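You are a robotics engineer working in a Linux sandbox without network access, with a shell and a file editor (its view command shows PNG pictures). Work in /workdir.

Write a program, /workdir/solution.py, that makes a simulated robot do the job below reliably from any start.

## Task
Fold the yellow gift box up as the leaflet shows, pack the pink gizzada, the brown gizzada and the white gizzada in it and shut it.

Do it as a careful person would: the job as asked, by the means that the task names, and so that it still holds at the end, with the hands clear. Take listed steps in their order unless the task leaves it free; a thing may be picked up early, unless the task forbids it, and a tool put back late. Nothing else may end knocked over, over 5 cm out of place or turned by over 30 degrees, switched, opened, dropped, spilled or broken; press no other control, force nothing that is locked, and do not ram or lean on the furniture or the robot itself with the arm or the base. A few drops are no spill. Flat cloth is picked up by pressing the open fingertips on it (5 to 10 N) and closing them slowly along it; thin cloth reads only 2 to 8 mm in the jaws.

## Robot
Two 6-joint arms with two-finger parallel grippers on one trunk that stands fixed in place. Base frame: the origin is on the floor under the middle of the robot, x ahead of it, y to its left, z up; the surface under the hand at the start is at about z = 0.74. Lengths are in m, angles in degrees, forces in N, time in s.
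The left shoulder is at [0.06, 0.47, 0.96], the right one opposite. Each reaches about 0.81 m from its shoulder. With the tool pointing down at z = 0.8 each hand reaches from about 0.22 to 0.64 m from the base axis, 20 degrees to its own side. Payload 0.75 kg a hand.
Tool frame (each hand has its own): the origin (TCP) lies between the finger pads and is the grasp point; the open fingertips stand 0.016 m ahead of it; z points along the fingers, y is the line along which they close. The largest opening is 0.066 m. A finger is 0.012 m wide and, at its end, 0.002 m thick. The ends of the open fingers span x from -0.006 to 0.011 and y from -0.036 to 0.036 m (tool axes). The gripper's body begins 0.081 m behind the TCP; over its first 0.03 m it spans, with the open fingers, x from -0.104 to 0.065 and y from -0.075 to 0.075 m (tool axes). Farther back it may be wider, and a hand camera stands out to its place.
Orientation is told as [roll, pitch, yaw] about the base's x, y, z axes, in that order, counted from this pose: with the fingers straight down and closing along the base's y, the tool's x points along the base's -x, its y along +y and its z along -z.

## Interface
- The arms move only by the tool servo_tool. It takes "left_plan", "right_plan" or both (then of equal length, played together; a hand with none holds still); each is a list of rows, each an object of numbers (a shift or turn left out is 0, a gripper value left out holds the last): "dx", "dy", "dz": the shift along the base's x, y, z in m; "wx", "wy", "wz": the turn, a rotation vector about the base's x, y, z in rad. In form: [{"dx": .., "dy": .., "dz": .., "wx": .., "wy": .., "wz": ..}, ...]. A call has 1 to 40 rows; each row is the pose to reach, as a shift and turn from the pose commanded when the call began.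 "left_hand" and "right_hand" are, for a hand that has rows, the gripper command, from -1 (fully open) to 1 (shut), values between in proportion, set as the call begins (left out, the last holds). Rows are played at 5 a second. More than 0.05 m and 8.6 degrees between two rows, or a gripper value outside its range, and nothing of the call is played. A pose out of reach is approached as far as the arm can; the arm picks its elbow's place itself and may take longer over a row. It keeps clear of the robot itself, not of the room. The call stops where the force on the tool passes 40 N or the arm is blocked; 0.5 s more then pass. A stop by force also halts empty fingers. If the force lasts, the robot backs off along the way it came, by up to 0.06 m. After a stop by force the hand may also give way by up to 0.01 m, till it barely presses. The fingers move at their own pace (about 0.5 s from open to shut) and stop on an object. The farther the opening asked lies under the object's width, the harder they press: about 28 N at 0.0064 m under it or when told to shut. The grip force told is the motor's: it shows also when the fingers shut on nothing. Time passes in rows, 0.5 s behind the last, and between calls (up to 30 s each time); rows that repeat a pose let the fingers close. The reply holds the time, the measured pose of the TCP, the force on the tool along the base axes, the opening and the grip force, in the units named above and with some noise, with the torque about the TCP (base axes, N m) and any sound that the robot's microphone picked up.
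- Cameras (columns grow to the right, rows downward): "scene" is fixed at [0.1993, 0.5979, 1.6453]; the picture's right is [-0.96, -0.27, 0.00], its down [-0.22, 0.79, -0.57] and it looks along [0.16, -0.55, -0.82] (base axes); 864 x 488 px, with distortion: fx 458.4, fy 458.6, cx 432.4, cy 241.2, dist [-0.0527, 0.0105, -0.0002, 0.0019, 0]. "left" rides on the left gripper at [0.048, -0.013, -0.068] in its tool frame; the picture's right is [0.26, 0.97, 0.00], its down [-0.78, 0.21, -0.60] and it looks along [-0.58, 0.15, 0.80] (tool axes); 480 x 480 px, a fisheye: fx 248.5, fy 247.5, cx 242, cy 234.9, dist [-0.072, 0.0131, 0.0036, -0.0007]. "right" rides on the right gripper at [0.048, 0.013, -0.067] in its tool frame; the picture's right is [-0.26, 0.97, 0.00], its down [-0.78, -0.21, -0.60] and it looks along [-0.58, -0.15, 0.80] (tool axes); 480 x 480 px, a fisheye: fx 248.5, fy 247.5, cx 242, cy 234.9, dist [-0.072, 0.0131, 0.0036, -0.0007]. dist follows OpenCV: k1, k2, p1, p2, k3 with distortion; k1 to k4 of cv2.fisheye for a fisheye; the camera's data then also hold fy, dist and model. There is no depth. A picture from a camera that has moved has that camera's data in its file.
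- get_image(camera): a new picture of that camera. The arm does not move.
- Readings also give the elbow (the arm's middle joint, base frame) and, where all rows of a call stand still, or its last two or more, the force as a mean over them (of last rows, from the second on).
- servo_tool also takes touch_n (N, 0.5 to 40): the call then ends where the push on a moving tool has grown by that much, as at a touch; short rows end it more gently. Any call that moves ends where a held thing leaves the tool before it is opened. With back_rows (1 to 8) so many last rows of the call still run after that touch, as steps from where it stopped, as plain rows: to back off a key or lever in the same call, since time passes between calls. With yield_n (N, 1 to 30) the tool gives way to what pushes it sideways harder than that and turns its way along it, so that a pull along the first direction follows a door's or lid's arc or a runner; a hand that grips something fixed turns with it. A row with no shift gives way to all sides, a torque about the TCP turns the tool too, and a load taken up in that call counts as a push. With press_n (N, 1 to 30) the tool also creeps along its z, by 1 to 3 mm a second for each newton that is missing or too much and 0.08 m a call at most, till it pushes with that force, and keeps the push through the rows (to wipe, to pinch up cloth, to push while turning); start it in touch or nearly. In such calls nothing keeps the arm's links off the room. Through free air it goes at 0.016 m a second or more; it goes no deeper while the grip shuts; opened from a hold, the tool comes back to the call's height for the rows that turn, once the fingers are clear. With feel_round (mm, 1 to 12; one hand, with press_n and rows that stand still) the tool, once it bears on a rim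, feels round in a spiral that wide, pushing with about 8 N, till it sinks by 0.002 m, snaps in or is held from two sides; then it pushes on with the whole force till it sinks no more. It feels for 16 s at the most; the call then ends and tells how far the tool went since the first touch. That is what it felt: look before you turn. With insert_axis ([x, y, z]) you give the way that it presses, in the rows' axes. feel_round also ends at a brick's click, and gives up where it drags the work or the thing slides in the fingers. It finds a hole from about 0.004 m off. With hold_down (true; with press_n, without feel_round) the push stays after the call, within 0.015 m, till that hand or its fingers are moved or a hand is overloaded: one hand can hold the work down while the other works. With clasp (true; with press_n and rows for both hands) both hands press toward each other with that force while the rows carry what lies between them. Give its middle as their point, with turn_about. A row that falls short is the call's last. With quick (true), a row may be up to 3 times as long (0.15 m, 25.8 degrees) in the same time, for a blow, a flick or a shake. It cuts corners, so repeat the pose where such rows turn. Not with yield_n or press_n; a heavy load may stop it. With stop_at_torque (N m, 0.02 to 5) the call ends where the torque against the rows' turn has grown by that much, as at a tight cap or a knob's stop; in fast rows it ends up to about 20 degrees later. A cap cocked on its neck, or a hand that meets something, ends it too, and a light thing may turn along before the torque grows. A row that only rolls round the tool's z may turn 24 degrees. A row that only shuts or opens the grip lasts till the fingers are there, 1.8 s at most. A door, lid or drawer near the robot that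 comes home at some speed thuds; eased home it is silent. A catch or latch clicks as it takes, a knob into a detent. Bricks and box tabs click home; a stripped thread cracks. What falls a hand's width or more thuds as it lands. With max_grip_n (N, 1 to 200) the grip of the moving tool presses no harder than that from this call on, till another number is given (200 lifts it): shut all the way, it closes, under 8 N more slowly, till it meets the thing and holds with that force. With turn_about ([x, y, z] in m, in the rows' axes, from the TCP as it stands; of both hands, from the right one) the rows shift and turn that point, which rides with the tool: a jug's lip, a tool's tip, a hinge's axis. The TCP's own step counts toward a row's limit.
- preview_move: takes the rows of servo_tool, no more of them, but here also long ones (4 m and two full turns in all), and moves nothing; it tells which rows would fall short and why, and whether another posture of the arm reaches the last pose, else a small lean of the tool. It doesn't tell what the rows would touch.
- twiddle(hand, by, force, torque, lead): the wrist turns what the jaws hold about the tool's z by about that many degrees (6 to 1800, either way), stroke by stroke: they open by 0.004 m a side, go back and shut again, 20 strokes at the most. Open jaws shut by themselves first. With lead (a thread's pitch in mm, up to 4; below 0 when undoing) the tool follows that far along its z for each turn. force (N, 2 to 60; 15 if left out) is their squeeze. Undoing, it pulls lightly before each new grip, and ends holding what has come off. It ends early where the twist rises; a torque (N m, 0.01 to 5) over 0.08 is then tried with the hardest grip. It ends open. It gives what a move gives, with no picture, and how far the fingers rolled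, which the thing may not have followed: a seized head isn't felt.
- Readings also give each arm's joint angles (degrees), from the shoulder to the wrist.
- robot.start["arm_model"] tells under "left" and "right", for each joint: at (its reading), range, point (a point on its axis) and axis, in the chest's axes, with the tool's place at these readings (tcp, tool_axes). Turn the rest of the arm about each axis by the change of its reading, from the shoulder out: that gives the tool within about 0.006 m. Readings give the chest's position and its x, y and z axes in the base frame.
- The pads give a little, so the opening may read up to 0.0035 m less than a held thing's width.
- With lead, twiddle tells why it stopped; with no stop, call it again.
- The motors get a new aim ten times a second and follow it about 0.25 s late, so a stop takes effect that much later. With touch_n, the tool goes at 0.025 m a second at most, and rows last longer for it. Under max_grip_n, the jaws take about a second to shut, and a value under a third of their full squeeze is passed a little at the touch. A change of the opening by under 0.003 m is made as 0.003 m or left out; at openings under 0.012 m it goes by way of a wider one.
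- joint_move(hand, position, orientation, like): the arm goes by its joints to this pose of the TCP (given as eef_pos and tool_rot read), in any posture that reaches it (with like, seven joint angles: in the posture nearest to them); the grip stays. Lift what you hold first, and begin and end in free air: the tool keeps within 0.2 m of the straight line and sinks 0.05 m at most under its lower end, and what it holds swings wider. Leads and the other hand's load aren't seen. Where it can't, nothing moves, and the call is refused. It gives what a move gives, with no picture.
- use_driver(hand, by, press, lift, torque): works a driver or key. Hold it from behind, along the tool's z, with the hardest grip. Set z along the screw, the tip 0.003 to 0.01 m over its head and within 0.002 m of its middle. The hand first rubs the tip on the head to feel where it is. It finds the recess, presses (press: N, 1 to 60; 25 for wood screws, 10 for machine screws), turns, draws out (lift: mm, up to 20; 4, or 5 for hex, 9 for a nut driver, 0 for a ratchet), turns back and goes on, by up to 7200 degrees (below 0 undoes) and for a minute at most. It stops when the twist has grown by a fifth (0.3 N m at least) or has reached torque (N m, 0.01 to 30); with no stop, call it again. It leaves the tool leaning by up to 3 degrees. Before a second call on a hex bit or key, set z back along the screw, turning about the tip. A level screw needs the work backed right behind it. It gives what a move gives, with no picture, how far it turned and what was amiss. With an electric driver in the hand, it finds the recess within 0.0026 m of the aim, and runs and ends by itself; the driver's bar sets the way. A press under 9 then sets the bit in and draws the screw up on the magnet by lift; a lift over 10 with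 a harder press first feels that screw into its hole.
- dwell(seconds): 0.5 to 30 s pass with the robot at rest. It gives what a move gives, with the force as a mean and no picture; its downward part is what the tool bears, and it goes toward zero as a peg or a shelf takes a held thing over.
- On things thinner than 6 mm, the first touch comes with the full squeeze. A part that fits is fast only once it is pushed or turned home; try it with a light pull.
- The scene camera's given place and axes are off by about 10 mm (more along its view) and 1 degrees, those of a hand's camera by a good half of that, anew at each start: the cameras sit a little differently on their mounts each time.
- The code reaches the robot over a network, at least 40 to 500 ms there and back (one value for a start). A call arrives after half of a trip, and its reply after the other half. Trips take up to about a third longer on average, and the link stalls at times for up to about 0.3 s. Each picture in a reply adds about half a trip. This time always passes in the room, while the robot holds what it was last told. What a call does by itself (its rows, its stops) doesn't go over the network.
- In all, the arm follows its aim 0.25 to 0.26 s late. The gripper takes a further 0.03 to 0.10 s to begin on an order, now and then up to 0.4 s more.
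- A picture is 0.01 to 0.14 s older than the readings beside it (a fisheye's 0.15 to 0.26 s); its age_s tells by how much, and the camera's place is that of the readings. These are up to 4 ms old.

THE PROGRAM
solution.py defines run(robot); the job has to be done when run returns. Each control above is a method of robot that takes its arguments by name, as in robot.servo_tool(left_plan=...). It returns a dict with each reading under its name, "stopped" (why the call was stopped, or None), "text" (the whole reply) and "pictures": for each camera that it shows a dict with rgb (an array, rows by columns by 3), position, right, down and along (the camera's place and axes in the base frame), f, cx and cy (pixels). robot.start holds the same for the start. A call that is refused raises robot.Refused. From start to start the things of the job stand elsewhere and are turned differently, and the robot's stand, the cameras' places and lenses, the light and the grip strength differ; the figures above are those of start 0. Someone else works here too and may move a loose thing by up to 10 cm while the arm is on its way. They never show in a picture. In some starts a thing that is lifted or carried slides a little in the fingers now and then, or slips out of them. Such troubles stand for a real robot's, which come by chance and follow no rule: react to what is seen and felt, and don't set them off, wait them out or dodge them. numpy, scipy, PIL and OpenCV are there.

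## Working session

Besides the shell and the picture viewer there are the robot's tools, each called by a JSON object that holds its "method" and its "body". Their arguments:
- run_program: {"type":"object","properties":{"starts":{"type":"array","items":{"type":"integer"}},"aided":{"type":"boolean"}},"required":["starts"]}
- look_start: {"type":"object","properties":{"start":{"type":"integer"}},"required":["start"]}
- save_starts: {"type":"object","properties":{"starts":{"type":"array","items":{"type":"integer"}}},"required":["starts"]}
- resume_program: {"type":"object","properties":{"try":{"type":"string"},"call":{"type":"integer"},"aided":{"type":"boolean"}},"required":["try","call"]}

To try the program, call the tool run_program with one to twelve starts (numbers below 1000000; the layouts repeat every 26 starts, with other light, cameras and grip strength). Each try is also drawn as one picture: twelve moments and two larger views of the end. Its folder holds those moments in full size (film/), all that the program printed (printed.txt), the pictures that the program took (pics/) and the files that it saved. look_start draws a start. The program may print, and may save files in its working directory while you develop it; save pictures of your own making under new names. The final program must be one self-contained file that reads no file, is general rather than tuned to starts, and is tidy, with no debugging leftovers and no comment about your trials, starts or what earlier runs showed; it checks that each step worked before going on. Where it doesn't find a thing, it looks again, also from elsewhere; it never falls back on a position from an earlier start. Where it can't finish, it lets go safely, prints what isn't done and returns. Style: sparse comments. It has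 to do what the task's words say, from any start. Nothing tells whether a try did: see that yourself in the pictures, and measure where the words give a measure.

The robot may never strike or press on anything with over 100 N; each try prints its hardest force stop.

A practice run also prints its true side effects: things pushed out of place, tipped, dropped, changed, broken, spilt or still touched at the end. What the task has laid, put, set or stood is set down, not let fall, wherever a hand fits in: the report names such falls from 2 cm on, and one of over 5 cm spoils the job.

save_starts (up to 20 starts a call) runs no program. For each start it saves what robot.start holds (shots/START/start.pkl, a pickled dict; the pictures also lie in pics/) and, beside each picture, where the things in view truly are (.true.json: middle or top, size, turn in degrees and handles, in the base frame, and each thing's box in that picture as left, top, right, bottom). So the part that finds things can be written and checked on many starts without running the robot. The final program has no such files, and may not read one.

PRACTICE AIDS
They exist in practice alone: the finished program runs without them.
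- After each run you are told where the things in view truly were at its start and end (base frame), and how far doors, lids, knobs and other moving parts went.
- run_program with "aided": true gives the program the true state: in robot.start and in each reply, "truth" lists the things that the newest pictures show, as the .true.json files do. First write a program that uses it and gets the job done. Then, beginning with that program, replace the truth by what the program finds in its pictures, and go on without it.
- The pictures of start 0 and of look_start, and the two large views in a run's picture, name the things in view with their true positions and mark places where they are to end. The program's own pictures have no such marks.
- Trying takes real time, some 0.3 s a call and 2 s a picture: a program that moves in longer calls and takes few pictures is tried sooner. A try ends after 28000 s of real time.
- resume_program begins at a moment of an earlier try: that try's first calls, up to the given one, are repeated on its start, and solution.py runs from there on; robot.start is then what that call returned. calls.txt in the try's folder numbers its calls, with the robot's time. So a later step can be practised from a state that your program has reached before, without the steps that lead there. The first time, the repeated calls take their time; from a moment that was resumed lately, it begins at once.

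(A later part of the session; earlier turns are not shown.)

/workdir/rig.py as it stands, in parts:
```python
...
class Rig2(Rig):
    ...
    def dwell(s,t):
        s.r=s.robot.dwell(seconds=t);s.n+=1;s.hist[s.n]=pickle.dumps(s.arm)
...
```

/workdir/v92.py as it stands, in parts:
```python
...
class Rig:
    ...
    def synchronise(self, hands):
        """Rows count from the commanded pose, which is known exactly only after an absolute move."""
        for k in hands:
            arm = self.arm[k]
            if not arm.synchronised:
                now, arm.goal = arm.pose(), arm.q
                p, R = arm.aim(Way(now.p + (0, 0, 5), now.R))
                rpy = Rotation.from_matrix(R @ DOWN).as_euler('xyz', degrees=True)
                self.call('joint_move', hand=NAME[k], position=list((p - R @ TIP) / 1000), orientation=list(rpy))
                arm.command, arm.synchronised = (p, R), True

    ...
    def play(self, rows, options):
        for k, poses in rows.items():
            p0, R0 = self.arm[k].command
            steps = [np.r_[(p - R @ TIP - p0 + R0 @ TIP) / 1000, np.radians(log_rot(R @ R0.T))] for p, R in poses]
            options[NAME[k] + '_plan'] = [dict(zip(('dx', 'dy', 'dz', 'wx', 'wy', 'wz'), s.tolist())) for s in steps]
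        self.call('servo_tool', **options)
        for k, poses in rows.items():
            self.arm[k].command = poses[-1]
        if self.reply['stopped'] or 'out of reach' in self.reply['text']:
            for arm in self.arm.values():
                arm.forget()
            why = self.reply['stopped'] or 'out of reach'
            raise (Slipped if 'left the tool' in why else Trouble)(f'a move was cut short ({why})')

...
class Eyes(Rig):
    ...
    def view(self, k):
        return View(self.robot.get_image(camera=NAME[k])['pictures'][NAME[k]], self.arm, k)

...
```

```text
truly, at the end (base frame, m): yellow gift box right wall top middle [0.397, -0.085, 0.79], turned to 81.9 degrees (shut 90.0, open 0.0); yellow gift box left wall top middle [0.392, 0.126, 0.79], turned to 79.8 degrees (shut 90.0, open 0.0); yellow gift box right lid wing middle [0.397, -0.075, 0.77], turned to 96.5 degrees (shut 90.0, open 0.0); yellow gift box left lid wing middle [0.393, 0.116, 0.77], turned to 95.6 degrees (shut 90.0, open 0.0); yellow gift box left inner wall middle [0.393, 0.122, 0.767], turned to 99.2 degrees (shut 90.0, open 0.0); yellow gift box right outer wall middle [0.397, -0.088, 0.766], turned to 89.5 degrees (shut 90.0, open 0.0); yellow gift box right inner wall middle [0.397, -0.081, 0.767], turned to 97.1 degrees (shut 90.0, open 0.0); yellow gift box left outer wall middle [0.392, 0.129, 0.766], turned to 89.5 degrees (shut 90.0, open 0.0); yellow gift box lid middle [0.395, 0.02, 0.787], turned to 91.1 degrees (shut 90.0, open 0.0); yellow gift box back wall middle [0.446, 0.022, 0.766], turned to 91.6 degrees (shut 90.0, open 0.0); yellow gift box tuck flap middle [0.346, 0.019, 0.764], turned to 88.4 degrees (shut 90.0, open 0.0); yellow gift box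 front wall middle [0.343, 0.019, 0.765], turned to 88.9 degrees (shut 90.0, open 0.0); gift box leaflet middle [0.837, -0.067, 0.873], turned -98.0 degrees
truly, parts that move: yellow gift box left wall top turns from 90 (shut) to 0 (open) degrees: 0 at the start, 0 to 98.9 on the way, 79.8 at the end; yellow gift box left front ear turns from 90 (shut) to 0 (open) degrees: -0 at the start, -67.3 to 172 on the way, 89.4 at the end; yellow gift box left inner wall turns from 90 (shut) to 0 (open) degrees: 0 at the start, 0 to 108.7 on the way, 99.2 at the end; yellow gift box left outer wall turns from 90 (shut) to 0 (open) degrees: -0 at the start, -0 to 90.8 on the way, 89.5 at the end; yellow gift box right outer wall turns from 90 (shut) to 0 (open) degrees: -0 at the start, -1.6 to 90.7 on the way, 89.5 at the end; yellow gift box right front ear turns from 90 (shut) to 0 (open) degrees: -0 at the start, -67.3 to 172 on the way, 89.4 at the end; yellow gift box right wall top turns from 90 (shut) to 0 (open) degrees: 0 at the start, 0 to 98.9 on the way, 81.9 at the end; yellow gift box left back ear turns from 90 (shut) to 0 (open) degrees: 0 at the start, -50.5 to 172 on the way, 89.5 at the end
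While trying to set the pink gizzada aside: the pink gizzada is no longer where it was.
The box is folded, packed and shut.

start 58: the program ran to its end; ended at 380 s after 268 calls; force stops 0; side effects: none; picture: runs/092_start58/film.png
truly, at the start (base frame, m): yellow gift box middle [0.395, -0.13, 0.741], turned -45.0 degrees; pink gizzada middle [0.292, 0.211, 0.749], turned 76.0 degrees; yellow gift box inside top [0.398, -0.127, 0.743], turned -45.0 degrees; brown gizzada middle [0.357, 0.322, 0.749], turned 76.0 degrees; white gizzada middle [0.425, -0.347, 0.749], turned -70.0 degrees; yellow gift box left back ear middle [0.357, 0.012, 0.741], turned to 0.0 degrees (shut 90.0, open 0.0); yellow gift box left lid wing middle [0.42, 0.057, 0.741], turned to 0.0 degrees (shut 90.0, open 0.0); yellow gift box left inner wall middle [0.263, 0.001, 0.741], turned to 0.0 degrees (shut 90.0, open 0.0); yellow gift box left wall top middle [0.281, -0.018, 0.741], turned to 0.0 degrees (shut 90.0, open 0.0); yellow gift box left outer wall middle [0.301, -0.037, 0.741], turned to -0.0 degrees (shut 90.0, open 0.0); yellow gift box front wall middle [0.342, -0.184, 0.741], turned to 0.0 degrees (shut 90.0, open 0.0); yellow gift box left front ear middle [0.253, -0.093, 0.741], turned to -0.0 degrees (shut 90.0, open 0.0); yellow gift box lid middle [0.5, -0.024, 0.741], turned to -0.0 degrees (shut 90.0, open 0.0); yellow gift box back wall middle [0.448, -0.076, 0.741], turned to -0.0 degrees (shut 90.0, open 0.0); yellow gift box tuck flap middle [0.55, 0.026, 0.741], turned to 0.0 degrees (shut 90.0, open 0.0); yellow gift box right front ear middle [0.433, -0.272, 0.741], turned to -0.0 degrees (shut 90.0, open 0.0)
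truly, at the end (base frame, m): yellow gift box middle [0.395, -0.13, 0.741], turned -45.0 degrees; pink gizzada middle [0.295, 0.207, 0.749], turned 75.0 degrees; yellow gift box inside top [0.398, -0.127, 0.743], turned -45.0 degrees; brown gizzada middle [0.357, 0.322, 0.749], turned 76.0 degrees; white gizzada middle [0.425, -0.347, 0.749], turned -70.0 degrees; yellow gift box right front ear middle [0.433, -0.272, 0.741], turned to -0.0 degrees (shut 90.0, open 0.0); yellow gift box left lid wing middle [0.42, 0.057, 0.741], turned to 0.0 degrees (shut 90.0, open 0.0); yellow gift box left back ear middle [0.357, 0.012, 0.741], turned to 0.0 degrees (shut 90.0, open 0.0); yellow gift box lid middle [0.5, -0.024, 0.741], turned to -0.0 degrees (shut 90.0, open 0.0); yellow gift box back wall middle [0.448, -0.076, 0.741], turned to -0.0 degrees (shut 90.0, open 0.0); yellow gift box right outer wall middle [0.489, -0.223, 0.741], turned to -0.0 degrees (shut 90.0, open 0.0); yellow gift box right wall top middle [0.509, -0.242, 0.741], turned to 0.0 degrees (shut 90.0, open 0.0); yellow gift box right inner wall middle [0.528, -0.261, 0.741], turned to 0.0 degrees (shut 90.0, open 0.0); yellow gift box front wall middle [0.342, -0.184, 0.741], turned to 0.0 degrees (shut 90.0, open 0.0); yellow gift box left outer wall middle [0.301, -0.037, 0.741], turned to -0.0 degrees (shut 90.0, open 0.0); yellow gift box tuck flap middle [0.55, 0.026, 0.741], turned to 0.0 degrees (shut 90.0, open 0.0)
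truly, parts that move: yellow gift box left back ear turns from 90 (shut) to 0 (open) degrees: 0 at the start, 0 to 0 on the way, 0 at the end; yellow gift box left lid wing turns from 90 (shut) to 0 (open) degrees: 0 at the start, 0 to 0 on the way, 0 at the end; yellow gift box left inner wall turns from 90 (shut) to 0 (open) degrees: 0 at the start, 0 to 0 on the way, 0 at the end; yellow gift box left wall top turns from 90 (shut) to 0 (open) degrees: 0 at the start, 0 to 0 on the way, 0 at the end; yellow gift box left outer wall turns from 90 (shut) to 0 (open) degrees: -0 at the start, -0 to -0 on the way, -0 at the end; yellow gift box front wall turns from 90 (shut) to 0 (open) degrees: 0 at the start, 0 to 0 on the way, 0 at the end; yellow gift box left front ear turns from 90 (shut) to 0 (open) degrees: -0 at the start, -0 to -0 on the way, -0 at the end; yellow gift box lid turns from 90 (shut) to 0 (open) degrees: -0 at the start, -0 to -0 on the way, -0 at the end
While trying to set the pink gizzada aside: a move was cut short (stopped in row 3 (left hand): the held thing left the tool; the commanded pose is now the measured one).
While trying to set the pink gizzada aside: a move was cut short (stopped in row 2 (left hand): the held thing left the tool; the commanded pose is now the measured one).
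While trying to set the pink gizzada aside: a move was cut short (stopped in row 4 (left hand): the held thing left the tool; the commanded pose is now the measured one).
While trying to set the pink gizzada aside: a move was cut short (stopped in row 4 (left hand): the held thing left the tool; the commanded pose is now the measured one).
While trying to set the pink gizzada aside: a move was cut short (stopped in row 2 (left hand): the held thing left the tool; the commanded pose is now the measured one).
While trying to set the pink gizzada aside: a move was cut short (stopped in row 2 (left hand): the held thing left the tool; the commanded pose is now the measured one).
Not done: could not set the pink gizzada aside (several attempts have failed), so the box is not folded, packed and shut.

start 61: the program ran to its end; ended at 1080 s after 539 calls; force stops 0; side effects: none; picture: runs/092_start61/film.png
truly, at the start (base frame, m): yellow gift box middle [0.39, 0.009, 0.741], turned -93.0 degrees; pink gizzada middle [0.375, 0.29, 0.749], turned -70.0 degrees; yellow gift box inside top [0.394, 0.009, 0.743], turned -93.0 degrees; brown gizzada middle [0.549, 0.278, 0.749], turned -145.0 degrees; white gizzada middle [0.43, -0.284, 0.749], turned -139.0 degrees; yellow gift box left inner wall middle [0.4, 0.195, 0.741], turned to 0.0 degrees (shut 90.0, open 0.0); yellow gift box left wall top middle [0.399, 0.169, 0.741], turned to 0.0 degrees (shut 90.0, open 0.0); yellow gift box left outer wall middle [0.397, 0.141, 0.741], turned to -0.0 degrees (shut 90.0, open 0.0); yellow gift box left back ear middle [0.471, 0.132, 0.741], turned to 0.0 degrees (shut 90.0, open 0.0); yellow gift box left front ear middle [0.323, 0.14, 0.741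], turned to -0.0 degrees (shut 90.0, open 0.0); yellow gift box right front ear middle [0.309, -0.114, 0.741], turned to -0.0 degrees (shut 90.0, open 0.0); yellow gift box right outer wall middle [0.383, -0.123, 0.741], turned to -0.0 degrees (shut 90.0, open 0.0); yellow gift box right wall top middle [0.382, -0.151, 0.741], turned to 0.0 degrees (shut 90.0, open 0.0); yellow gift box right inner wall middle [0.38, -0.177, 0.741], turned to 0.0 degrees (shut 90.0, open 0.0); yellow gift box right back ear middle [0.457, -0.122, 0.741], turned to 0.0 degrees (shut 90.0, open 0.0); yellow gift box left lid wing middle [0.547, 0.115, 0.741], turned to 0.0 degrees (shut 90.0, open 0.0)
truly, at the end (base frame, m): yellow gift box left wall top middle [0.394, 0.126, 0.79], turned to 80.3 degrees (shut 90.0, open 0.0); yellow gift box right wall top middle [0.399, -0.085, 0.79], turned to 79.8 degrees (shut 90.0, open 0.0); yellow gift box left lid wing middle [0.394, 0.115, 0.77], turned to 98.1 degrees (shut 90.0, open 0.0); yellow gift box right lid wing middle [0.398, -0.074, 0.77], turned to 97.6 degrees (shut 90.0, open 0.0); yellow gift box left inner wall middle [0.394, 0.122, 0.767], turned to 98.7 degrees (shut 90.0, open 0.0); yellow gift box left outer wall middle [0.393, 0.129, 0.766], turned to 89.5 degrees (shut 90.0, open 0.0); yellow gift box right inner wall middle [0.399, -0.081, 0.767], turned to 99.3 degrees (shut 90.0, open 0.0); yellow gift box right outer wall middle [0.399, -0.088, 0.766], turned to 89.5 degrees (shut 90.0, open 0.0); yellow gift box lid middle [0.396, 0.02, 0.787], turned to 91.1 degrees (shut 90.0, open 0.0); yellow gift box back wall middle [0.447, 0.022, 0.766], turned to 91.6 degrees (shut 90.0, open 0.0); yellow gift box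 front wall middle [0.344, 0.019, 0.765], turned to 88.9 degrees (shut 90.0, open 0.0); gift box leaflet middle [0.743, 0.047, 0.873], turned -96.0 degrees
truly, parts that move: yellow gift box left inner wall turns from 90 (shut) to 0 (open) degrees: 0 at the start, -0.1 to 107.1 on the way, 98.7 at the end; yellow gift box left wall top turns from 90 (shut) to 0 (open) degrees: 0 at the start, 0 to 98.5 on the way, 80.3 at the end; yellow gift box left outer wall turns from 90 (shut) to 0 (open) degrees: -0 at the start, -0 to 90.8 on the way, 89.5 at the end; yellow gift box left back ear turns from 90 (shut) to 0 (open) degrees: 0 at the start, -28.8 to 172 on the way, 89.5 at the end; yellow gift box left front ear turns from 90 (shut) to 0 (open) degrees: -0 at the start, -67.9 to 172 on the way, 89.4 at the end; yellow gift box right front ear turns from 90 (shut) to 0 (open) degrees: -0 at the start, -67.9 to 172 on the way, 89.4 at the end; yellow gift box right outer wall turns from 90 (shut) to 0 (open) degrees: -0 at the start, -5.4 to 90.8 on the way, 89.5 at the end; yellow gift box right wall top turns from 90 (shut) to 0 (open) degrees: 0 at the start, 0 to 98.9 on the way, 79.8 at the end
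The box is folded, packed and shut.

start 62: the program ran to its end; ended at 420 s after 268 calls; force stops 0; side effects: none; picture: runs/092_start62/film.png
truly, at the start (base frame, m): yellow gift box middle [0.408, -0.062, 0.741], turned -15.0 degrees; pink gizzada middle [0.297, 0.216, 0.749], turned -22.0 degrees; yellow gift box inside top [0.409, -0.058, 0.743], turned -15.0 degrees; brown gizzada middle [0.457, 0.236, 0.749], turned 16.0 degrees; white gizzada middle [0.403, -0.35, 0.749], turned -44.0 degrees; yellow gift box left lid wing middle [0.337, 0.113, 0.741], turned to 0.0 degrees (shut 90.0, open 0.0); yellow gift box left front ear middle [0.267, -0.101, 0.741], turned to -0.0 degrees (shut 90.0, open 0.0); yellow gift box front wall middle [0.389, -0.135, 0.741], turned to 0.0 degrees (shut 90.0, open 0.0); yellow gift box left back ear middle [0.305, 0.042, 0.741], turned to 0.0 degrees (shut 90.0, open 0.0); yellow gift box lid middle [0.447, 0.082, 0.741], turned to -0.0 degrees (shut 90.0, open 0.0); yellow gift box tuck flap middle [0.465, 0.15, 0.741], turned to 0.0 degrees (shut 90.0, open 0.0); yellow gift box left outer wall middle [0.28, -0.028, 0.741], turned to -0.0 degrees (shut 90.0, open 0.0); yellow gift box left wall top middle [0.254, -0.021, 0.741], turned to -0.0 degrees (shut 90.0, open 0.0); yellow gift box back wall middle [0.428, 0.011, 0.741], turned to -0.0 degrees (shut 90.0, open 0.0); yellow gift box left inner wall middle [0.228, -0.015, 0.741], turned to -0.0 degrees (shut 90.0, open 0.0); yellow gift box right front ear middle [0.512, -0.166, 0.741], turned to -0.0 degrees (shut 90.0, open 0.0)
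truly, at the end (base frame, m): yellow gift box middle [0.408, -0.062, 0.741], turned -15.0 degrees; pink gizzada middle [0.294, 0.216, 0.749], turned -23.0 degrees; yellow gift box inside top [0.409, -0.058, 0.743], turned -15.0 degrees; brown gizzada middle [0.457, 0.236, 0.749], turned 16.0 degrees; white gizzada middle [0.403, -0.35, 0.749], turned -44.0 degrees; yellow gift box lid middle [0.447, 0.082, 0.741], turned to -0.0 degrees (shut 90.0, open 0.0); yellow gift box back wall middle [0.428, 0.011, 0.741], turned to -0.0 degrees (shut 90.0, open 0.0); yellow gift box front wall middle [0.389, -0.135, 0.741], turned to 0.0 degrees (shut 90.0, open 0.0); yellow gift box tuck flap middle [0.465, 0.15, 0.741], turned to 0.0 degrees (shut 90.0, open 0.0); yellow gift box right front ear middle [0.512, -0.166, 0.741], turned to -0.0 degrees (shut 90.0, open 0.0); yellow gift box left lid wing middle [0.337, 0.113, 0.741], turned to 0.0 degrees (shut 90.0, open 0.0); yellow gift box left back ear middle [0.305, 0.042, 0.741], turned to 0.0 degrees (shut 90.0, open 0.0); yellow gift box right lid wing middle [0.557, 0.054, 0.741], turned to 0.0 degrees (shut 90.0, open 0.0); yellow gift box right outer wall middle [0.537, -0.096, 0.741], turned to -0.0 degrees (shut 90.0, open 0.0); yellow gift box right back ear middle [0.55, -0.023, 0.741], turned to 0.0 degrees (shut 90.0, open 0.0); yellow gift box right wall top middle [0.563, -0.103, 0.741], turned to 0.0 degrees (shut 90.0, open 0.0)
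truly, parts that move: yellow gift box left lid wing turns from 90 (shut) to 0 (open) degrees: 0 at the start, 0 to 0 on the way, 0 at the end; yellow gift box left front ear turns from 90 (shut) to 0 (open) degrees: -0 at the start, -0 to -0 on the way, -0 at the end; yellow gift box front wall turns from 90 (shut) to 0 (open) degrees: 0 at the start, 0 to 0 on the way, 0 at the end; yellow gift box left back ear turns from 90 (shut) to 0 (open) degrees: 0 at the start, 0 to 0 on the way, 0 at the end; yellow gift box lid turns from 90 (shut) to 0 (open) degrees: -0 at the start, -0 to -0 on the way, -0 at the end; yellow gift box tuck flap turns from 90 (shut) to 0 (open) degrees: 0 at the start, 0 to 0 on the way, 0 at the end; yellow gift box left outer wall turns from 90 (shut) to 0 (open) degrees: -0 at the start, -0 to -0 on the way, -0 at the end; yellow gift box left wall top turns from 90 (shut) to 0 (open) degrees: -0 at the start, -0 to -0 on the way, -0 at the end
While trying to set the pink gizzada aside: a move was cut short (stopped in row 5 (left hand): the held thing left the tool; the commanded pose is now the measured one).
While trying to set the pink gizzada aside: a move was cut short (stopped in row 4 (left hand): the held thing left the tool; the commanded pose is now the measured one).
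While trying to set the pink gizzada aside: a move was cut short (stopped in row 5 (left hand): the held thing left the tool; the commanded pose is now the measured one).
While trying to set the pink gizzada aside: a move was cut short (stopped in row 4 (left hand): the held thing left the tool; the commanded pose is now the measured one).
While trying to set the pink gizzada aside: a move was cut short (stopped in row 4 (left hand): the held thing left the tool; the commanded pose is now the measured one).
While trying to set the pink gizzada aside: a move was cut short (stopped in row 4 (left hand): the held thing left the tool; the commanded pose is now the measured one).
Not done: could not set the pink gizzada aside (several attempts have failed), so the box is not folded, packed and shut.

start 64: the program ran to its end; ended at 522 s after 292 calls; force stops 0; side effects: none; picture: runs/092_start64/film.png
truly, at the start (base frame, m): yellow gift box middle [0.445, 0.056, 0.741], turned 93.0 degrees; pink gizzada middle [0.34, 0.317, 0.749], turned 93.0 degrees; yellow gift box inside top [0.441, 0.055, 0.743], turned 93.0 degrees; brown gizzada middle [0.634, 0.149, 0.749], turned -64.0 degrees; white gizzada middle [0.48, -0.264, 0.749], turned -46.0 degrees; yellow gift box left inner wall middle [0.455, -0.131, 0.741], turned to 0.0 degrees (shut 90.0, open 0.0); yellow gift box left back ear middle [0.378, -0.075, 0.741], turned to 0.0 degrees (shut 90.0, open 0.0); yellow gift box left wall top middle [0.454, -0.104, 0.741], turned to 0.0 degrees (shut 90.0, open 0.0); yellow gift box left outer wall middle [0.452, -0.077, 0.741], turned to -0.0 degrees (shut 90.0, open 0.0); yellow gift box left lid wing middle [0.301, -0.067, 0.741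], turned to 0.0 degrees (shut 90.0, open 0.0); yellow gift box left front ear middle [0.526, -0.067, 0.741], turned to -0.0 degrees (shut 90.0, open 0.0); yellow gift box right back ear middle [0.364, 0.178, 0.741], turned to 0.0 degrees (shut 90.0, open 0.0); yellow gift box back wall middle [0.369, 0.051, 0.741], turned to -0.0 degrees (shut 90.0, open 0.0); yellow gift box right inner wall middle [0.434, 0.242, 0.741], turned to 0.0 degrees (shut 90.0, open 0.0); yellow gift box right lid wing middle [0.288, 0.161, 0.741], turned to 0.0 degrees (shut 90.0, open 0.0); yellow gift box right wall top middle [0.436, 0.215, 0.741], turned to 0.0 degrees (shut 90.0, open 0.0)
truly, at the end (base frame, m): yellow gift box middle [0.445, 0.056, 0.741], turned 93.0 degrees; pink gizzada middle [0.34, 0.317, 0.749], turned 93.0 degrees; yellow gift box inside top [0.441, 0.055, 0.743], turned 93.0 degrees; brown gizzada middle [0.634, 0.148, 0.749], turned -63.0 degrees; white gizzada middle [0.48, -0.264, 0.749], turned -46.0 degrees; yellow gift box left outer wall middle [0.452, -0.077, 0.741], turned to -0.0 degrees (shut 90.0, open 0.0); yellow gift box left wall top middle [0.454, -0.104, 0.741], turned to 0.0 degrees (shut 90.0, open 0.0); yellow gift box right outer wall middle [0.437, 0.188, 0.741], turned to -0.0 degrees (shut 90.0, open 0.0); yellow gift box right wall top middle [0.436, 0.215, 0.741], turned to 0.0 degrees (shut 90.0, open 0.0); yellow gift box left inner wall middle [0.455, -0.131, 0.741], turned to 0.0 degrees (shut 90.0, open 0.0); yellow gift box right front ear middle [0.512, 0.186, 0.741], turned to -0.0 degrees (shut 90.0, open 0.0); yellow gift box right inner wall middle [0.434, 0.242, 0.741], turned to 0.0 degrees (shut 90.0, open 0.0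); yellow gift box left front ear middle [0.526, -0.067, 0.741], turned to -0.0 degrees (shut 90.0, open 0.0); yellow gift box left back ear middle [0.378, -0.075, 0.741], turned to 0.0 degrees (shut 90.0, open 0.0); yellow gift box right back ear middle [0.364, 0.178, 0.741], turned to 0.0 degrees (shut 90.0, open 0.0); yellow gift box front wall middle [0.52, 0.06, 0.741], turned to 0.0 degrees (shut 90.0, open 0.0)
truly, parts that move: yellow gift box left inner wall turns from 90 (shut) to 0 (open) degrees: 0 at the start, 0 to 0 on the way, 0 at the end; yellow gift box left back ear turns from 90 (shut) to 0 (open) degrees: 0 at the start, 0 to 0 on the way, 0 at the end; yellow gift box left wall top turns from 90 (shut) to 0 (open) degrees: 0 at the start, 0 to 0 on the way, 0 at the end; yellow gift box left outer wall turns from 90 (shut) to 0 (open) degrees: -0 at the start, -0 to -0 on the way, -0 at the end; yellow gift box left lid wing turns from 90 (shut) to 0 (open) degrees: 0 at the start, 0 to 0 on the way, 0 at the end; yellow gift box left front ear turns from 90 (shut) to 0 (open) degrees: -0 at the start, -0 to -0 on the way, -0 at the end; yellow gift box right back ear turns from 90 (shut) to 0 (open) degrees: 0 at the start, 0 to 0 on the way, 0 at the end; yellow gift box back wall turns from 90 (shut) to 0 (open) degrees: -0 at the start, -0 to -0 on the way, -0 at the end
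While trying to set the brown gizzada aside: a move was cut short (stopped in row 5 (left hand): the held thing left the tool; the commanded pose is now the measured one).
While trying to set the brown gizzada aside: a move was cut short (stopped in row 6 (left hand): the held thing left the tool; the commanded pose is now the measured one).
While trying to set the brown gizzada aside: a move was cut short (stopped in row 5 (left hand): the held thing left the tool; the commanded pose is now the measured one).
While trying to set the brown gizzada aside: a move was cut short (stopped in row 5 (left hand): the held thing left the tool; the commanded pose is now the measured one).
While trying to set the brown gizzada aside: a move was cut short (stopped in row 4 (left hand): the held thing left the tool; the commanded pose is now the measured one).
While trying to set the brown gizzada aside: a move was cut short (stopped in row 3 (left hand): the held thing left the tool; the commanded pose is now the measured one).
Not done: could not set the brown gizzada aside (several attempts have failed), so the box is not folded, packed and shut.

start 65: the program ran to its end; ended at 902 s after 524 calls; force stops 0; side effects: none; picture: runs/092_start65/film.png
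truly, at the start (base frame, m): yellow gift box middle [0.352, 0.008, 0.741], turned -115.0 degrees; pink gizzada middle [0.406, 0.35, 0.749], turned -25.0 degrees; yellow gift box inside top [0.355, 0.006, 0.743], turned -115.0 degrees; brown gizzada middle [0.225, 0.3, 0.749], turned 37.0 degrees; white gizzada middle [0.375, -0.305, 0.749], turned -77.0 degrees; yellow gift box left inner wall middle [0.431, 0.176, 0.741], turned to 0.0 degrees (shut 90.0, open 0.0); yellow gift box left wall top middle [0.42, 0.152, 0.741], turned to 0.0 degrees (shut 90.0, open 0.0); yellow gift box left front ear middle [0.339, 0.154, 0.741], turned to -0.0 degrees (shut 90.0, open 0.0); yellow gift box left outer wall middle [0.408, 0.127, 0.741], turned to -0.0 degrees (shut 90.0, open 0.0); yellow gift box right outer wall middle [0.295, -0.112, 0.741], turned to -0.0 degrees (shut 90.0, open 0.0); yellow gift box right wall top middle [0.283, -0.137, 0.741], turned to 0.0 degrees (shut 90.0, open 0.0); yellow gift box right front ear middle [0.23, -0.075, 0.741], turned to -0.0 degrees (shut 90.0, open 0.0); yellow gift box right inner wall middle [0.272, -0.161, 0.741], turned to 0.0 degrees (shut 90.0, open 0.0); yellow gift box left back ear middle [0.473, 0.091, 0.741], turned to 0.0 degrees (shut 90.0, open 0.0); yellow gift box right back ear middle [0.364, -0.139, 0.741], turned to 0.0 degrees (shut 90.0, open 0.0); yellow gift box front wall middle [0.284, 0.04, 0.741], turned to 0.0 degrees (shut 90.0, open 0.0)
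truly, at the end (base frame, m): yellow gift box middle [0.4, 0.017, 0.741], turned -90.0 degrees; yellow gift box inside top [0.404, 0.017, 0.743], turned -90.0 degrees; yellow gift box right wall top middle [0.4, -0.089, 0.79], turned to 82.0 degrees (shut 90.0, open 0.0); yellow gift box left wall top middle [0.399, 0.122, 0.79], turned to 82.6 degrees (shut 90.0, open 0.0); yellow gift box right lid wing middle [0.4, -0.078, 0.77], turned to 96.6 degrees (shut 90.0, open 0.0); yellow gift box left lid wing middle [0.399, 0.112, 0.77], turned to 96.3 degrees (shut 90.0, open 0.0); yellow gift box right inner wall middle [0.4, -0.085, 0.767], turned to 97.1 degrees (shut 90.0, open 0.0); yellow gift box right outer wall middle [0.4, -0.092, 0.766], turned to 89.5 degrees (shut 90.0, open 0.0); yellow gift box left inner wall middle [0.399, 0.118, 0.767], turned to 96.5 degrees (shut 90.0, open 0.0); yellow gift box left outer wall middle [0.399, 0.125, 0.766], turned to 89.5 degrees (shut 90.0, open 0.0); yellow gift box lid middle [0.4, 0.017, 0.787], turned to 91.1 degrees (shut 90.0, open 0.0); yellow gift box back wall middle [0.451, 0.017, 0.766], turned to 91.6 degrees (shut 90.0, open 0.0); yellow gift box front wall middle [0.348, 0.016, 0.765], turned to 88.9 degrees (shut 90.0, open 0.0); gift box leaflet middle [0.727, 0.004, 0.873], turned -88.0 degrees
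truly, parts that move: yellow gift box left inner wall turns from 90 (shut) to 0 (open) degrees: 0 at the start, 0 to 106.7 on the way, 96.5 at the end; yellow gift box left wall top turns from 90 (shut) to 0 (open) degrees: 0 at the start, 0 to 98.5 on the way, 82.6 at the end; yellow gift box left front ear turns from 90 (shut) to 0 (open) degrees: -0 at the start, -70.6 to 172 on the way, 89.4 at the end; yellow gift box left outer wall turns from 90 (shut) to 0 (open) degrees: -0 at the start, -0 to 90.7 on the way, 89.5 at the end; yellow gift box right outer wall turns from 90 (shut) to 0 (open) degrees: -0 at the start, -1.6 to 90.7 on the way, 89.5 at the end; yellow gift box right wall top turns from 90 (shut) to 0 (open) degrees: 0 at the start, 0 to 98.9 on the way, 82 at the end; yellow gift box right front ear turns from 90 (shut) to 0 (open) degrees: -0 at the start, -70.6 to 172 on the way, 89.4 at the end; yellow gift box right inner wall turns from 90 (shut) to 0 (open) degrees: 0 at the start, 0 to 106.4 on the way, 97.1 at the end
The box is folded, packed and shut.

start 66: the program ran to its end; ended at 947 s after 514 calls; force stops 0; side effects: none; picture: runs/092_start66/film.png
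truly, at the start (base frame, m): yellow gift box middle [0.345, -0.048, 0.741], turned -79.0 degrees; pink gizzada middle [0.252, 0.244, 0.749], turned -43.0 degrees; yellow gift box inside top [0.349, -0.047, 0.743], turned -79.0 degrees; brown gizzada middle [0.356, 0.319, 0.749], turned 166.0 degrees; white gizzada middle [0.271, -0.307, 0.749], turned -172.0 degrees; yellow gift box left inner wall middle [0.31, 0.135, 0.741], turned to 0.0 degrees (shut 90.0, open 0.0); yellow gift box left wall top middle [0.315, 0.109, 0.741], turned to 0.0 degrees (shut 90.0, open 0.0); yellow gift box left outer wall middle [0.32, 0.083, 0.741], turned to -0.0 degrees (shut 90.0, open 0.0); yellow gift box left back ear middle [0.394, 0.091, 0.741], turned to 0.0 degrees (shut 90.0, open 0.0); yellow gift box left front ear middle [0.248, 0.063, 0.741], turned to -0.0 degrees (shut 90.0, open 0.0); yellow gift box left lid wing middle [0.471, 0.093, 0.741], turned to 0.0 degrees (shut 90.0, open 0.0); yellow gift box right front ear middle [0.296, -0.186, 0.741], turned to -0.0 degrees (shut 90.0, open 0.0); yellow gift box right outer wall middle [0.37, -0.178, 0.741], turned to -0.0 degrees (shut 90.0, open 0.0); yellow gift box right wall top middle [0.375, -0.205, 0.741], turned to 0.0 degrees (shut 90.0, open 0.0); yellow gift box front wall middle [0.271, -0.062, 0.741], turned to 0.0 degrees (shut 90.0, open 0.0); yellow gift box right inner wall middle [0.38, -0.231, 0.741], turned to 0.0 degrees (shut 90.0, open 0.0)
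truly, at the end (base frame, m): yellow gift box left wall top middle [0.394, 0.122, 0.79], turned to 81.5 degrees (shut 90.0, open 0.0); yellow gift box right wall top middle [0.393, -0.088, 0.79], turned to 80.2 degrees (shut 90.0, open 0.0); yellow gift box left lid wing middle [0.394, 0.112, 0.77], turned to 96.8 degrees (shut 90.0, open 0.0); yellow gift box left inner wall middle [0.394, 0.118, 0.767], turned to 97.6 degrees (shut 90.0, open 0.0); yellow gift box left outer wall middle [0.394, 0.125, 0.766], turned to 89.5 degrees (shut 90.0, open 0.0); yellow gift box right lid wing middle [0.393, -0.078, 0.77], turned to 97.1 degrees (shut 90.0, open 0.0); yellow gift box right inner wall middle [0.393, -0.085, 0.767], turned to 98.8 degrees (shut 90.0, open 0.0); yellow gift box right outer wall middle [0.393, -0.092, 0.766], turned to 89.5 degrees (shut 90.0, open 0.0); yellow gift box lid middle [0.394, 0.017, 0.787], turned to 91.1 degrees (shut 90.0, open 0.0); yellow gift box back wall middle [0.444, 0.017, 0.766], turned to 91.6 degrees (shut 90.0, open 0.0); yellow gift box front wall middle [0.341, 0.017, 0.765], turned to 88.9 degrees (shut 90.0, open 0.0); gift box leaflet middle [0.769, -0.138, 0.873], turned -94.0 degrees
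truly, parts that move: yellow gift box left inner wall turns from 90 (shut) to 0 (open) degrees: 0 at the start, 0 to 107.5 on the way, 97.6 at the end; yellow gift box left wall top turns from 90 (shut) to 0 (open) degrees: 0 at the start, 0 to 99 on the way, 81.5 at the end; yellow gift box left outer wall turns from 90 (shut) to 0 (open) degrees: -0 at the start, -0 to 90.7 on the way, 89.5 at the end; yellow gift box left back ear turns from 90 (shut) to 0 (open) degrees: 0 at the start, -35.6 to 172 on the way, 89.4 at the end; yellow gift box left front ear turns from 90 (shut) to 0 (open) degrees: -0 at the start, -68.8 to 172 on the way, 89.4 at the end; yellow gift box left lid wing turns from 90 (shut) to 0 (open) degrees: 0 at the start, 0 to 172 on the way, 96.8 at the end; yellow gift box right front ear turns from 90 (shut) to 0 (open) degrees: -0 at the start, -68.8 to 172 on the way, 89.4 at the end; yellow gift box right outer wall turns from 90 (shut) to 0 (open) degrees: -0 at the start, -2.8 to 90.7 on the way, 89.5 at the end
The box is folded, packed and shut.

start 68: the program ran to its end; ended at 1070 s after 759 calls; force stops 0; side effects: brown gizzada broken; white gizzada broken; picture: runs/092_start68/film.png
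truly, at the start (base frame, m): yellow gift box middle [0.365, 0.013, 0.741], turned 136.0 degrees; pink gizzada middle [0.465, 0.203, 0.749], turned 1.0 degrees; yellow gift box inside top [0.362, 0.011, 0.743], turned 136.0 degrees; brown gizzada middle [0.505, 0.32, 0.749], turned -68.0 degrees; white gizzada middle [0.356, -0.292, 0.749], turned -32.0 degrees; yellow gift box right front ear middle [0.326, 0.155, 0.741], turned to -0.0 degrees (shut 90.0, open 0.0); yellow gift box left lid wing middle [0.341, -0.174, 0.741], turned to 0.0 degrees (shut 90.0, open 0.0); yellow gift box left back ear middle [0.404, -0.129, 0.741], turned to 0.0 degrees (shut 90.0, open 0.0); yellow gift box lid middle [0.26, -0.093, 0.741], turned to -0.0 degrees (shut 90.0, open 0.0); yellow gift box back wall middle [0.312, -0.041, 0.741], turned to -0.0 degrees (shut 90.0, open 0.0); yellow gift box right outer wall middle [0.271, 0.106, 0.741], turned to -0.0 degrees (shut 90.0, open 0.0); yellow gift box right wall top middle [0.251, 0.125, 0.741], turned to -0.0 degrees (shut 90.0, open 0.0); yellow gift box right inner wall middle [0.232, 0.144, 0.741], turned to -0.0 degrees (shut 90.0, open 0.0); yellow gift box tuck flap middle [0.211, -0.143, 0.741], turned to 0.0 degrees (shut 90.0, open 0.0); yellow gift box front wall middle [0.418, 0.067, 0.741], turned to 0.0 degrees (shut 90.0, open 0.0); yellow gift box left outer wall middle [0.46, -0.079, 0.741], turned to -0.0 degrees (shut 90.0, open 0.0)
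truly, at the end (base frame, m): yellow gift box middle [0.39, 0.023, 0.741], turned -90.0 degrees; pink gizzada middle [0.392, 0.068, 0.752], turned -1.0 degrees; yellow gift box inside top [0.394, 0.023, 0.743], turned -90.0 degrees; brown gizzada middle [0.504, 0.326, 0.749], turned -69.0 degrees; white gizzada middle [0.458, -0.343, 0.749], turned -1.0 degrees; yellow gift box right lid wing middle [0.44, -0.091, 0.841], turned to 2.3 degrees (shut 90.0, open 0.0); yellow gift box left lid wing middle [0.441, 0.137, 0.841], turned to 0.1 degrees (shut 90.0, open 0.0); yellow gift box tuck flap middle [0.44, 0.022, 0.91], turned to 0.0 degrees (shut 90.0, open 0.0); yellow gift box left wall top middle [0.391, 0.128, 0.79], turned to 80.5 degrees (shut 90.0, open 0.0); yellow gift box right wall top middle [0.39, -0.082, 0.79], turned to 83.0 degrees (shut 90.0, open 0.0); yellow gift box lid middle [0.441, 0.023, 0.839], turned to -0.2 degrees (shut 90.0, open 0.0); yellow gift box left inner wall middle [0.391, 0.124, 0.767], turned to 98.5 degrees (shut 90.0, open 0.0); yellow gift box left outer wall middle [0.391, 0.131, 0.766], turned to 89.5 degrees (shut 90.0, open 0.0); yellow gift box right outer wall middle [0.39, -0.086, 0.766], turned to 89.4 degrees (shut 90.0, open 0.0); yellow gift box right inner wall middle [0.39, -0.078, 0.767], turned to 96.1 degrees (shut 90.0, open 0.0); yellow gift box back wall middle [0.441, 0.023, 0.766], turned to 90.5 degrees (shut 90.0, open 0.0)
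truly, parts that move: yellow gift box right front ear turns from 90 (shut) to 0 (open) degrees: -0 at the start, -71.7 to 172 on the way, 89.4 at the end; yellow gift box left lid wing turns from 90 (shut) to 0 (open) degrees: 0 at the start, 0 to 0.1 on the way, 0.1 at the end; yellow gift box left back ear turns from 90 (shut) to 0 (open) degrees: 0 at the start, -63.9 to 172 on the way, 89.4 at the end; yellow gift box lid turns from 90 (shut) to 0 (open) degrees: -0 at the start, -11.4 to 9 on the way, -0.2 at the end; yellow gift box back wall turns from 90 (shut) to 0 (open) degrees: -0 at the start, -0 to 157.9 on the way, 90.5 at the end; yellow gift box right outer wall turns from 90 (shut) to 0 (open) degrees: -0 at the start, -3.2 to 90.7 on the way, 89.4 at the end; yellow gift box right wall top turns from 90 (shut) to 0 (open) degrees: -0 at the start, -0 to 99.1 on the way, 83 at the end; yellow gift box right inner wall turns from 90 (shut) to 0 (open) degrees: -0 at the start, -0 to 108 on the way, 96.1 at the end
While trying to set the pink gizzada aside: a move was cut short (stopped in row 3 (left hand): the held thing left the tool; the commanded pose is now the measured one).
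While trying to set the pink gizzada aside: a move was cut short (stopped in row 4 (left hand): the held thing left the tool; the commanded pose is now the measured one).
While trying to set the white gizzada aside: a move was cut short (stopped in row 4 (right hand): the held thing left the tool; the commanded pose is now the measured one).
While trying to set the white gizzada aside: a move was cut short (stopped in row 5 (right hand): the held thing left the tool; the commanded pose is now the measured one).
While trying to set the white gizzada aside: a move was cut short (stopped in row 4 (right hand): the held thing left the tool; the commanded pose is now the measured one).
While trying to pack the brown gizzada: a move was cut short (stopped in row 5 (left hand): the held thing left the tool; the commanded pose is now the measured one).
While trying to pack the brown gizzada: a move was cut short (stopped in row 3 (left hand): the held thing left the tool; the commanded pose is now the measured one).
While trying to pack the brown gizzada: a move was cut short (stopped in row 6 (left hand): the held thing left the tool; the commanded pose is now the measured one).
While trying to pack the brown gizzada: a move was cut short (stopped in row 4 (left hand): the held thing left the tool; the commanded pose is now the measured one).
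While trying to pack the brown gizzada: a move was cut short (stopped in row 3 (left hand): the held thing left the tool; the commanded pose is now the measured one).
While trying to pack the brown gizzada: a move was cut short (stopped in row 6 (left hand): the held thing left the tool; the commanded pose is now the measured one).
Not done: could not pack the brown gizzada (several attempts have failed), so the box is not folded, packed and shut.

start 71: the program ran to its end; ended at 865 s after 525 calls; force stops 0; side effects: none; picture: runs/092_start71/film.png
truly, at the start (base frame, m): yellow gift box middle [0.379, 0.105, 0.741], turned -81.0 degrees; pink gizzada middle [0.401, 0.431, 0.749], turned 163.0 degrees; yellow gift box inside top [0.383, 0.105, 0.743], turned -81.0 degrees; brown gizzada middle [0.241, 0.31, 0.749], turned -12.0 degrees; white gizzada middle [0.468, -0.283, 0.749], turned -43.0 degrees; yellow gift box left inner wall middle [0.351, 0.289, 0.741], turned to 0.0 degrees (shut 90.0, open 0.0); yellow gift box left wall top middle [0.355, 0.263, 0.741], turned to 0.0 degrees (shut 90.0, open 0.0); yellow gift box right front ear middle [0.325, -0.032, 0.741], turned to -0.0 degrees (shut 90.0, open 0.0); yellow gift box left outer wall middle [0.359, 0.236, 0.741], turned to -0.0 degrees (shut 90.0, open 0.0); yellow gift box left back ear middle [0.433, 0.241, 0.741], turned to 0.0 degrees (shut 90.0, open 0.0); yellow gift box left front ear middle [0.287, 0.219, 0.741], turned to -0.0 degrees (shut 90.0, open 0.0); yellow gift box right outer wall middle [0.399, -0.026, 0.741], turned to -0.0 degrees (shut 90.0, open 0.0); yellow gift box front wall middle [0.305, 0.093, 0.741], turned to 0.0 degrees (shut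 90.0, open 0.0); yellow gift box right wall top middle [0.403, -0.053, 0.741], turned to 0.0 degrees (shut 90.0, open 0.0); yellow gift box right inner wall middle [0.407, -0.08, 0.741], turned to 0.0 degrees (shut 90.0, open 0.0); yellow gift box left lid wing middle [0.511, 0.24, 0.741], turned to 0.0 degrees (shut 90.0, open 0.0)
truly, at the end (base frame, m): yellow gift box left wall top middle [0.397, 0.122, 0.79], turned to 79.9 degrees (shut 90.0, open 0.0); yellow gift box right wall top middle [0.399, -0.088, 0.79], turned to 82.3 degrees (shut 90.0, open 0.0); yellow gift box left lid wing middle [0.397, 0.112, 0.77], turned to 96.2 degrees (shut 90.0, open 0.0); yellow gift box right lid wing middle [0.399, -0.078, 0.77], turned to 96.1 degrees (shut 90.0, open 0.0); yellow gift box left inner wall middle [0.397, 0.119, 0.767], turned to 99.1 degrees (shut 90.0, open 0.0); yellow gift box left outer wall middle [0.397, 0.126, 0.766], turned to 89.5 degrees (shut 90.0, open 0.0); yellow gift box right inner wall middle [0.399, -0.084, 0.767], turned to 96.8 degrees (shut 90.0, open 0.0); yellow gift box right outer wall middle [0.399, -0.091, 0.766], turned to 89.5 degrees (shut 90.0, open 0.0); yellow gift box lid middle [0.398, 0.017, 0.787], turned to 91.1 degrees (shut 90.0, open 0.0); yellow gift box back wall middle [0.449, 0.018, 0.766], turned to 91.6 degrees (shut 90.0, open 0.0); yellow gift box front wall middle [0.346, 0.017, 0.765], turned to 88.9 degrees (shut 90.0, open 0.0); gift box leaflet middle [0.766, -0.04, 0.873], turned -91.0 degrees
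truly, parts that move: yellow gift box left inner wall turns from 90 (shut) to 0 (open) degrees: 0 at the start, 0 to 110.4 on the way, 99.1 at the end; yellow gift box left wall top turns from 90 (shut) to 0 (open) degrees: 0 at the start, 0 to 98.6 on the way, 79.9 at the end; yellow gift box right front ear turns from 90 (shut) to 0 (open) degrees: -0 at the start, -71.5 to 172 on the way, 89.4 at the end; yellow gift box left outer wall turns from 90 (shut) to 0 (open) degrees: -0 at the start, -0 to 90.7 on the way, 89.5 at the end; yellow gift box left back ear turns from 90 (shut) to 0 (open) degrees: 0 at the start, -27.5 to 172 on the way, 89.5 at the end; yellow gift box left front ear turns from 90 (shut) to 0 (open) degrees: -0 at the start, -71.5 to 172 on the way, 89.4 at the end; yellow gift box right outer wall turns from 90 (shut) to 0 (open) degrees: -0 at the start, -1.7 to 90.7 on the way, 89.5 at the end; yellow gift box front wall turns from 90 (shut) to 0 (open) degrees: 0 at the start, 0 to 158.6 on the way, 88.9 at the end
While trying to fold the back wall: the right hand has not got the wing.
The box is folded, packed and shut.

start 73: the program ran to its end; ended at 374 s after 268 calls; force stops 0; side effects: none; picture: runs/092_start73/film.png
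truly, at the start (base frame, m): yellow gift box middle [0.378, -0.095, 0.741], turned -87.0 degrees; pink gizzada middle [0.375, 0.251, 0.749], turned 79.0 degrees; yellow gift box inside top [0.382, -0.094, 0.743], turned -87.0 degrees; brown gizzada middle [0.685, 0.206, 0.749], turned 29.0 degrees; white gizzada middle [0.511, -0.288, 0.749], turned 88.0 degrees; yellow gift box right wall top middle [0.387, -0.254, 0.741], turned to 0.0 degrees (shut 90.0, open 0.0); yellow gift box right outer wall middle [0.385, -0.227, 0.741], turned to -0.0 degrees (shut 90.0, open 0.0); yellow gift box right back ear middle [0.459, -0.218, 0.741], turned to 0.0 degrees (shut 90.0, open 0.0); yellow gift box right inner wall middle [0.388, -0.281, 0.741], turned to 0.0 degrees (shut 90.0, open 0.0); yellow gift box right front ear middle [0.311, -0.225, 0.741], turned to -0.0 degrees (shut 90.0, open 0.0); yellow gift box right lid wing middle [0.535, -0.201, 0.741], turned to 0.0 degrees (shut 90.0, open 0.0); yellow gift box back wall middle [0.454, -0.091, 0.741], turned to -0.0 degrees (shut 90.0, open 0.0); yellow gift box front wall middle [0.303, -0.099, 0.741], turned to 0.0 degrees (shut 90.0, open 0.0); yellow gift box lid middle [0.528, -0.087, 0.741], turned to -0.0 degrees (shut 90.0, open 0.0); yellow gift box left inner wall middle [0.369, 0.091, 0.741], turned to 0.0 degrees (shut 90.0, open 0.0); yellow gift box left wall top middle [0.37, 0.065, 0.741], turned to 0.0 degrees (shut 90.0, open 0.0)
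truly, at the end (base frame, m): yellow gift box middle [0.378, -0.095, 0.741], turned -87.0 degrees; pink gizzada middle [0.382, 0.25, 0.749], turned 78.0 degrees; yellow gift box inside top [0.382, -0.094, 0.743], turned -87.0 degrees; brown gizzada middle [0.685, 0.206, 0.749], turned 29.0 degrees; white gizzada middle [0.511, -0.288, 0.749], turned 88.0 degrees; yellow gift box right wall top middle [0.387, -0.254, 0.741], turned to 0.0 degrees (shut 90.0, open 0.0); yellow gift box right outer wall middle [0.385, -0.227, 0.741], turned to -0.0 degrees (shut 90.0, open 0.0); yellow gift box left outer wall middle [0.372, 0.038, 0.741], turned to -0.0 degrees (shut 90.0, open 0.0); yellow gift box left wall top middle [0.37, 0.065, 0.741], turned to 0.0 degrees (shut 90.0, open 0.0); yellow gift box right inner wall middle [0.388, -0.281, 0.741], turned to 0.0 degrees (shut 90.0, open 0.0); yellow gift box left back ear middle [0.446, 0.036, 0.741], turned to 0.0 degrees (shut 90.0, open 0.0); yellow gift box left inner wall middle [0.369, 0.091, 0.741], turned to 0.0 degrees (shut 90.0, open 0.0); yellow gift box right back ear middle [0.459, -0.218, 0.741], turned to 0.0 degrees (shut 90.0, open 0.0); yellow gift box right front ear middle [0.311, -0.225, 0.741], turned to -0.0 degrees (shut 90.0, open 0.0); yellow gift box left front ear middle [0.298, 0.028, 0.741], turned to -0.0 degrees (shut 90.0, open 0.0); yellow gift box left lid wing middle [0.523, 0.027, 0.741], turned to 0.0 degrees (shut 90.0, open 0.0)
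truly, parts that move: yellow gift box right wall top turns from 90 (shut) to 0 (open) degrees: 0 at the start, 0 to 0 on the way, 0 at the end; yellow gift box right outer wall turns from 90 (shut) to 0 (open) degrees: -0 at the start, -0 to -0 on the way, -0 at the end; yellow gift box right back ear turns from 90 (shut) to 0 (open) degrees: 0 at the start, 0 to 0 on the way, 0 at the end; yellow gift box right inner wall turns from 90 (shut) to 0 (open) degrees: 0 at the start, 0 to 0 on the way, 0 at the end; yellow gift box right front ear turns from 90 (shut) to 0 (open) degrees: -0 at the start, -0 to -0 on the way, -0 at the end; yellow gift box right lid wing turns from 90 (shut) to 0 (open) degrees: 0 at the start, 0 to 0 on the way, 0 at the end; yellow gift box back wall turns from 90 (shut) to 0 (open) degrees: -0 at the start, -0 to -0 on the way, -0 at the end; yellow gift box front wall turns from 90 (shut) to 0 (open) degrees: 0 at the start, 0 to 0 on the way, 0 at the end
While trying to set the pink gizzada aside: a move was cut short (stopped in row 4 (left hand): the held thing left the tool; the commanded pose is now the measured one).
While trying to set the pink gizzada aside: a move was cut short (stopped in row 2 (left hand): the held thing left the tool; the commanded pose is now the measured one).
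While trying to set the pink gizzada aside: a move was cut short (stopped in row 4 (left hand): the held thing left the tool; the commanded pose is now the measured one).
While trying to set the pink gizzada aside: a move was cut short (stopped in row 2 (left hand): the held thing left the tool; the commanded pose is now the measured one).
While trying to set the pink gizzada aside: a move was cut short (stopped in row 5 (left hand): the held thing left the tool; the commanded pose is now the measured one).
While trying to set the pink gizzada aside: a move was cut short (stopped in row 3 (left hand): the held thing left the tool; the commanded pose is now the measured one).
Not done: could not set the pink gizzada aside (several attempts have failed), so the box is not folded, packed and shut.
```

```bash
cd /workdir && cp solution.py v92.py && cp banked.py solution.py && for s in 58 54 73; do echo "## $s"; sed -n 104,150p runs/092_start$s/calls.txt | tr '\n' ';' | sed 's/ s / /g; s/servo_tool/sv/g; s/get_image/im/g; s/joint_move/jm/g'; echo; done
```

```text
## 58
104 168.7 sv;105 168.8 im;106 169.1 im;107 173.6 sv;108 174.4 sv;109 174.6 im;110 176.3 sv;111 178.1 sv;112 179.8 sv;113 181.5 sv;114 182.7 sv;115 185.4 sv;116 187.7 sv;117 188.6 jm;118 189.7 jm;119 190.6 sv;120 190.7 im;121 191.0 im;122 194.9 sv;123 195.7 sv;124 195.9 im;125 196.2 im;126 199.8 sv;127 200.7 sv;128 200.9 im;129 201.1 im;130 204.3 sv;131 205.1 sv;132 205.3 im;133 205.5 im;134 208.7 sv;135 209.6 sv;136 209.8 im;137 211.5 sv;138 213.2 sv;139 214.9 sv;140 216.6 sv;141 217.8 sv;142 220.5 sv;143 222.8 sv;144 223.7 jm;145 224.6 jm;146 225.4 sv;147 225.6 im;148 226.0 im;149 229.9 sv;150 230.8 sv;
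## 54
104 194.6 sv;105 195.0 im;106 195.5 im;107 202.1 sv;108 203.2 sv;109 203.6 im;110 205.7 sv;111 207.7 sv;112 209.6 sv;113 211.5 sv;114 213.0 sv;115 215.9 sv;116 219.6 sv;117 220.8 jm;118 221.9 jm;119 223.0 sv;120 223.3 im;121 223.9 im;122 228.2 sv;123 229.3 sv;124 229.6 im;125 230.2 im;126 234.2 sv;127 235.2 sv;128 235.6 im;129 236.1 im;130 240.3 sv;131 241.4 sv;132 241.8 im;133 242.3 im;134 246.7 sv;135 247.7 sv;136 248.1 im;137 248.6 im;138 253.0 sv;139 254.1 sv;140 254.5 im;141 256.5 sv;142 258.4 sv;143 260.3 sv;144 262.2 sv;145 263.8 sv;146 266.7 sv;147 270.6 sv;148 271.9 jm;149 273.0 jm;150 274.2 sv;
## 73
104 163.4 sv;105 163.5 im;106 163.7 im;107 168.1 sv;108 168.9 sv;109 169.0 im;110 170.7 sv;111 172.4 sv;112 174.0 sv;113 175.7 sv;114 176.9 sv;115 179.5 sv;116 182.4 sv;117 183.2 jm;118 184.1 jm;119 184.9 sv;120 185.0 im;121 185.2 im;122 189.0 sv;123 189.8 sv;124 189.9 im;125 190.1 im;126 193.6 sv;127 194.4 sv;128 194.5 im;129 194.7 im;130 197.5 sv;131 198.3 sv;132 198.4 im;133 198.6 im;134 202.4 sv;135 203.3 sv;136 203.4 im;137 205.1 sv;138 206.2 sv;139 207.7 sv;140 209.3 sv;141 210.5 sv;142 213.1 sv;143 216.6 sv;144 217.4 jm;145 218.2 jm;146 219.1 sv;147 219.2 im;148 219.3 im;149 223.2 sv;150 224.0 sv;
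```

```bash
cd /workdir && cat > solution.py <<'E'
def run(robot):
    def show(tag,r): print(tag,round(r['t'],1),r['left_width'],r['left_finger_force'],(r['stopped'] or '')[:16])
    def go(w=None,n=6,**kw):
        if w is not None: kw['left_hand']=1-w/33
        show(f'{w} n{n} {kw.get("max_grip_n","")}',robot.servo_tool(left_plan=[{}]*n,**kw))
    def dw(): show('  dwell',robot.dwell(seconds=1))
    show('start',robot.start);dw();go(n=3)
    go(66,2);go(43,1);dw();go(n=3)
    go(66,2);go(45);dw();go(n=3)
    go(66,2);go(43,8,max_grip_n=3.5);dw();dw();go(n=3)
    go(66,2,max_grip_n=200);go(43,8,max_grip_n=5.5);dw();dw();go(n=3)
    go(66,2,max_grip_n=200)
E
```

```text
(no output)
```

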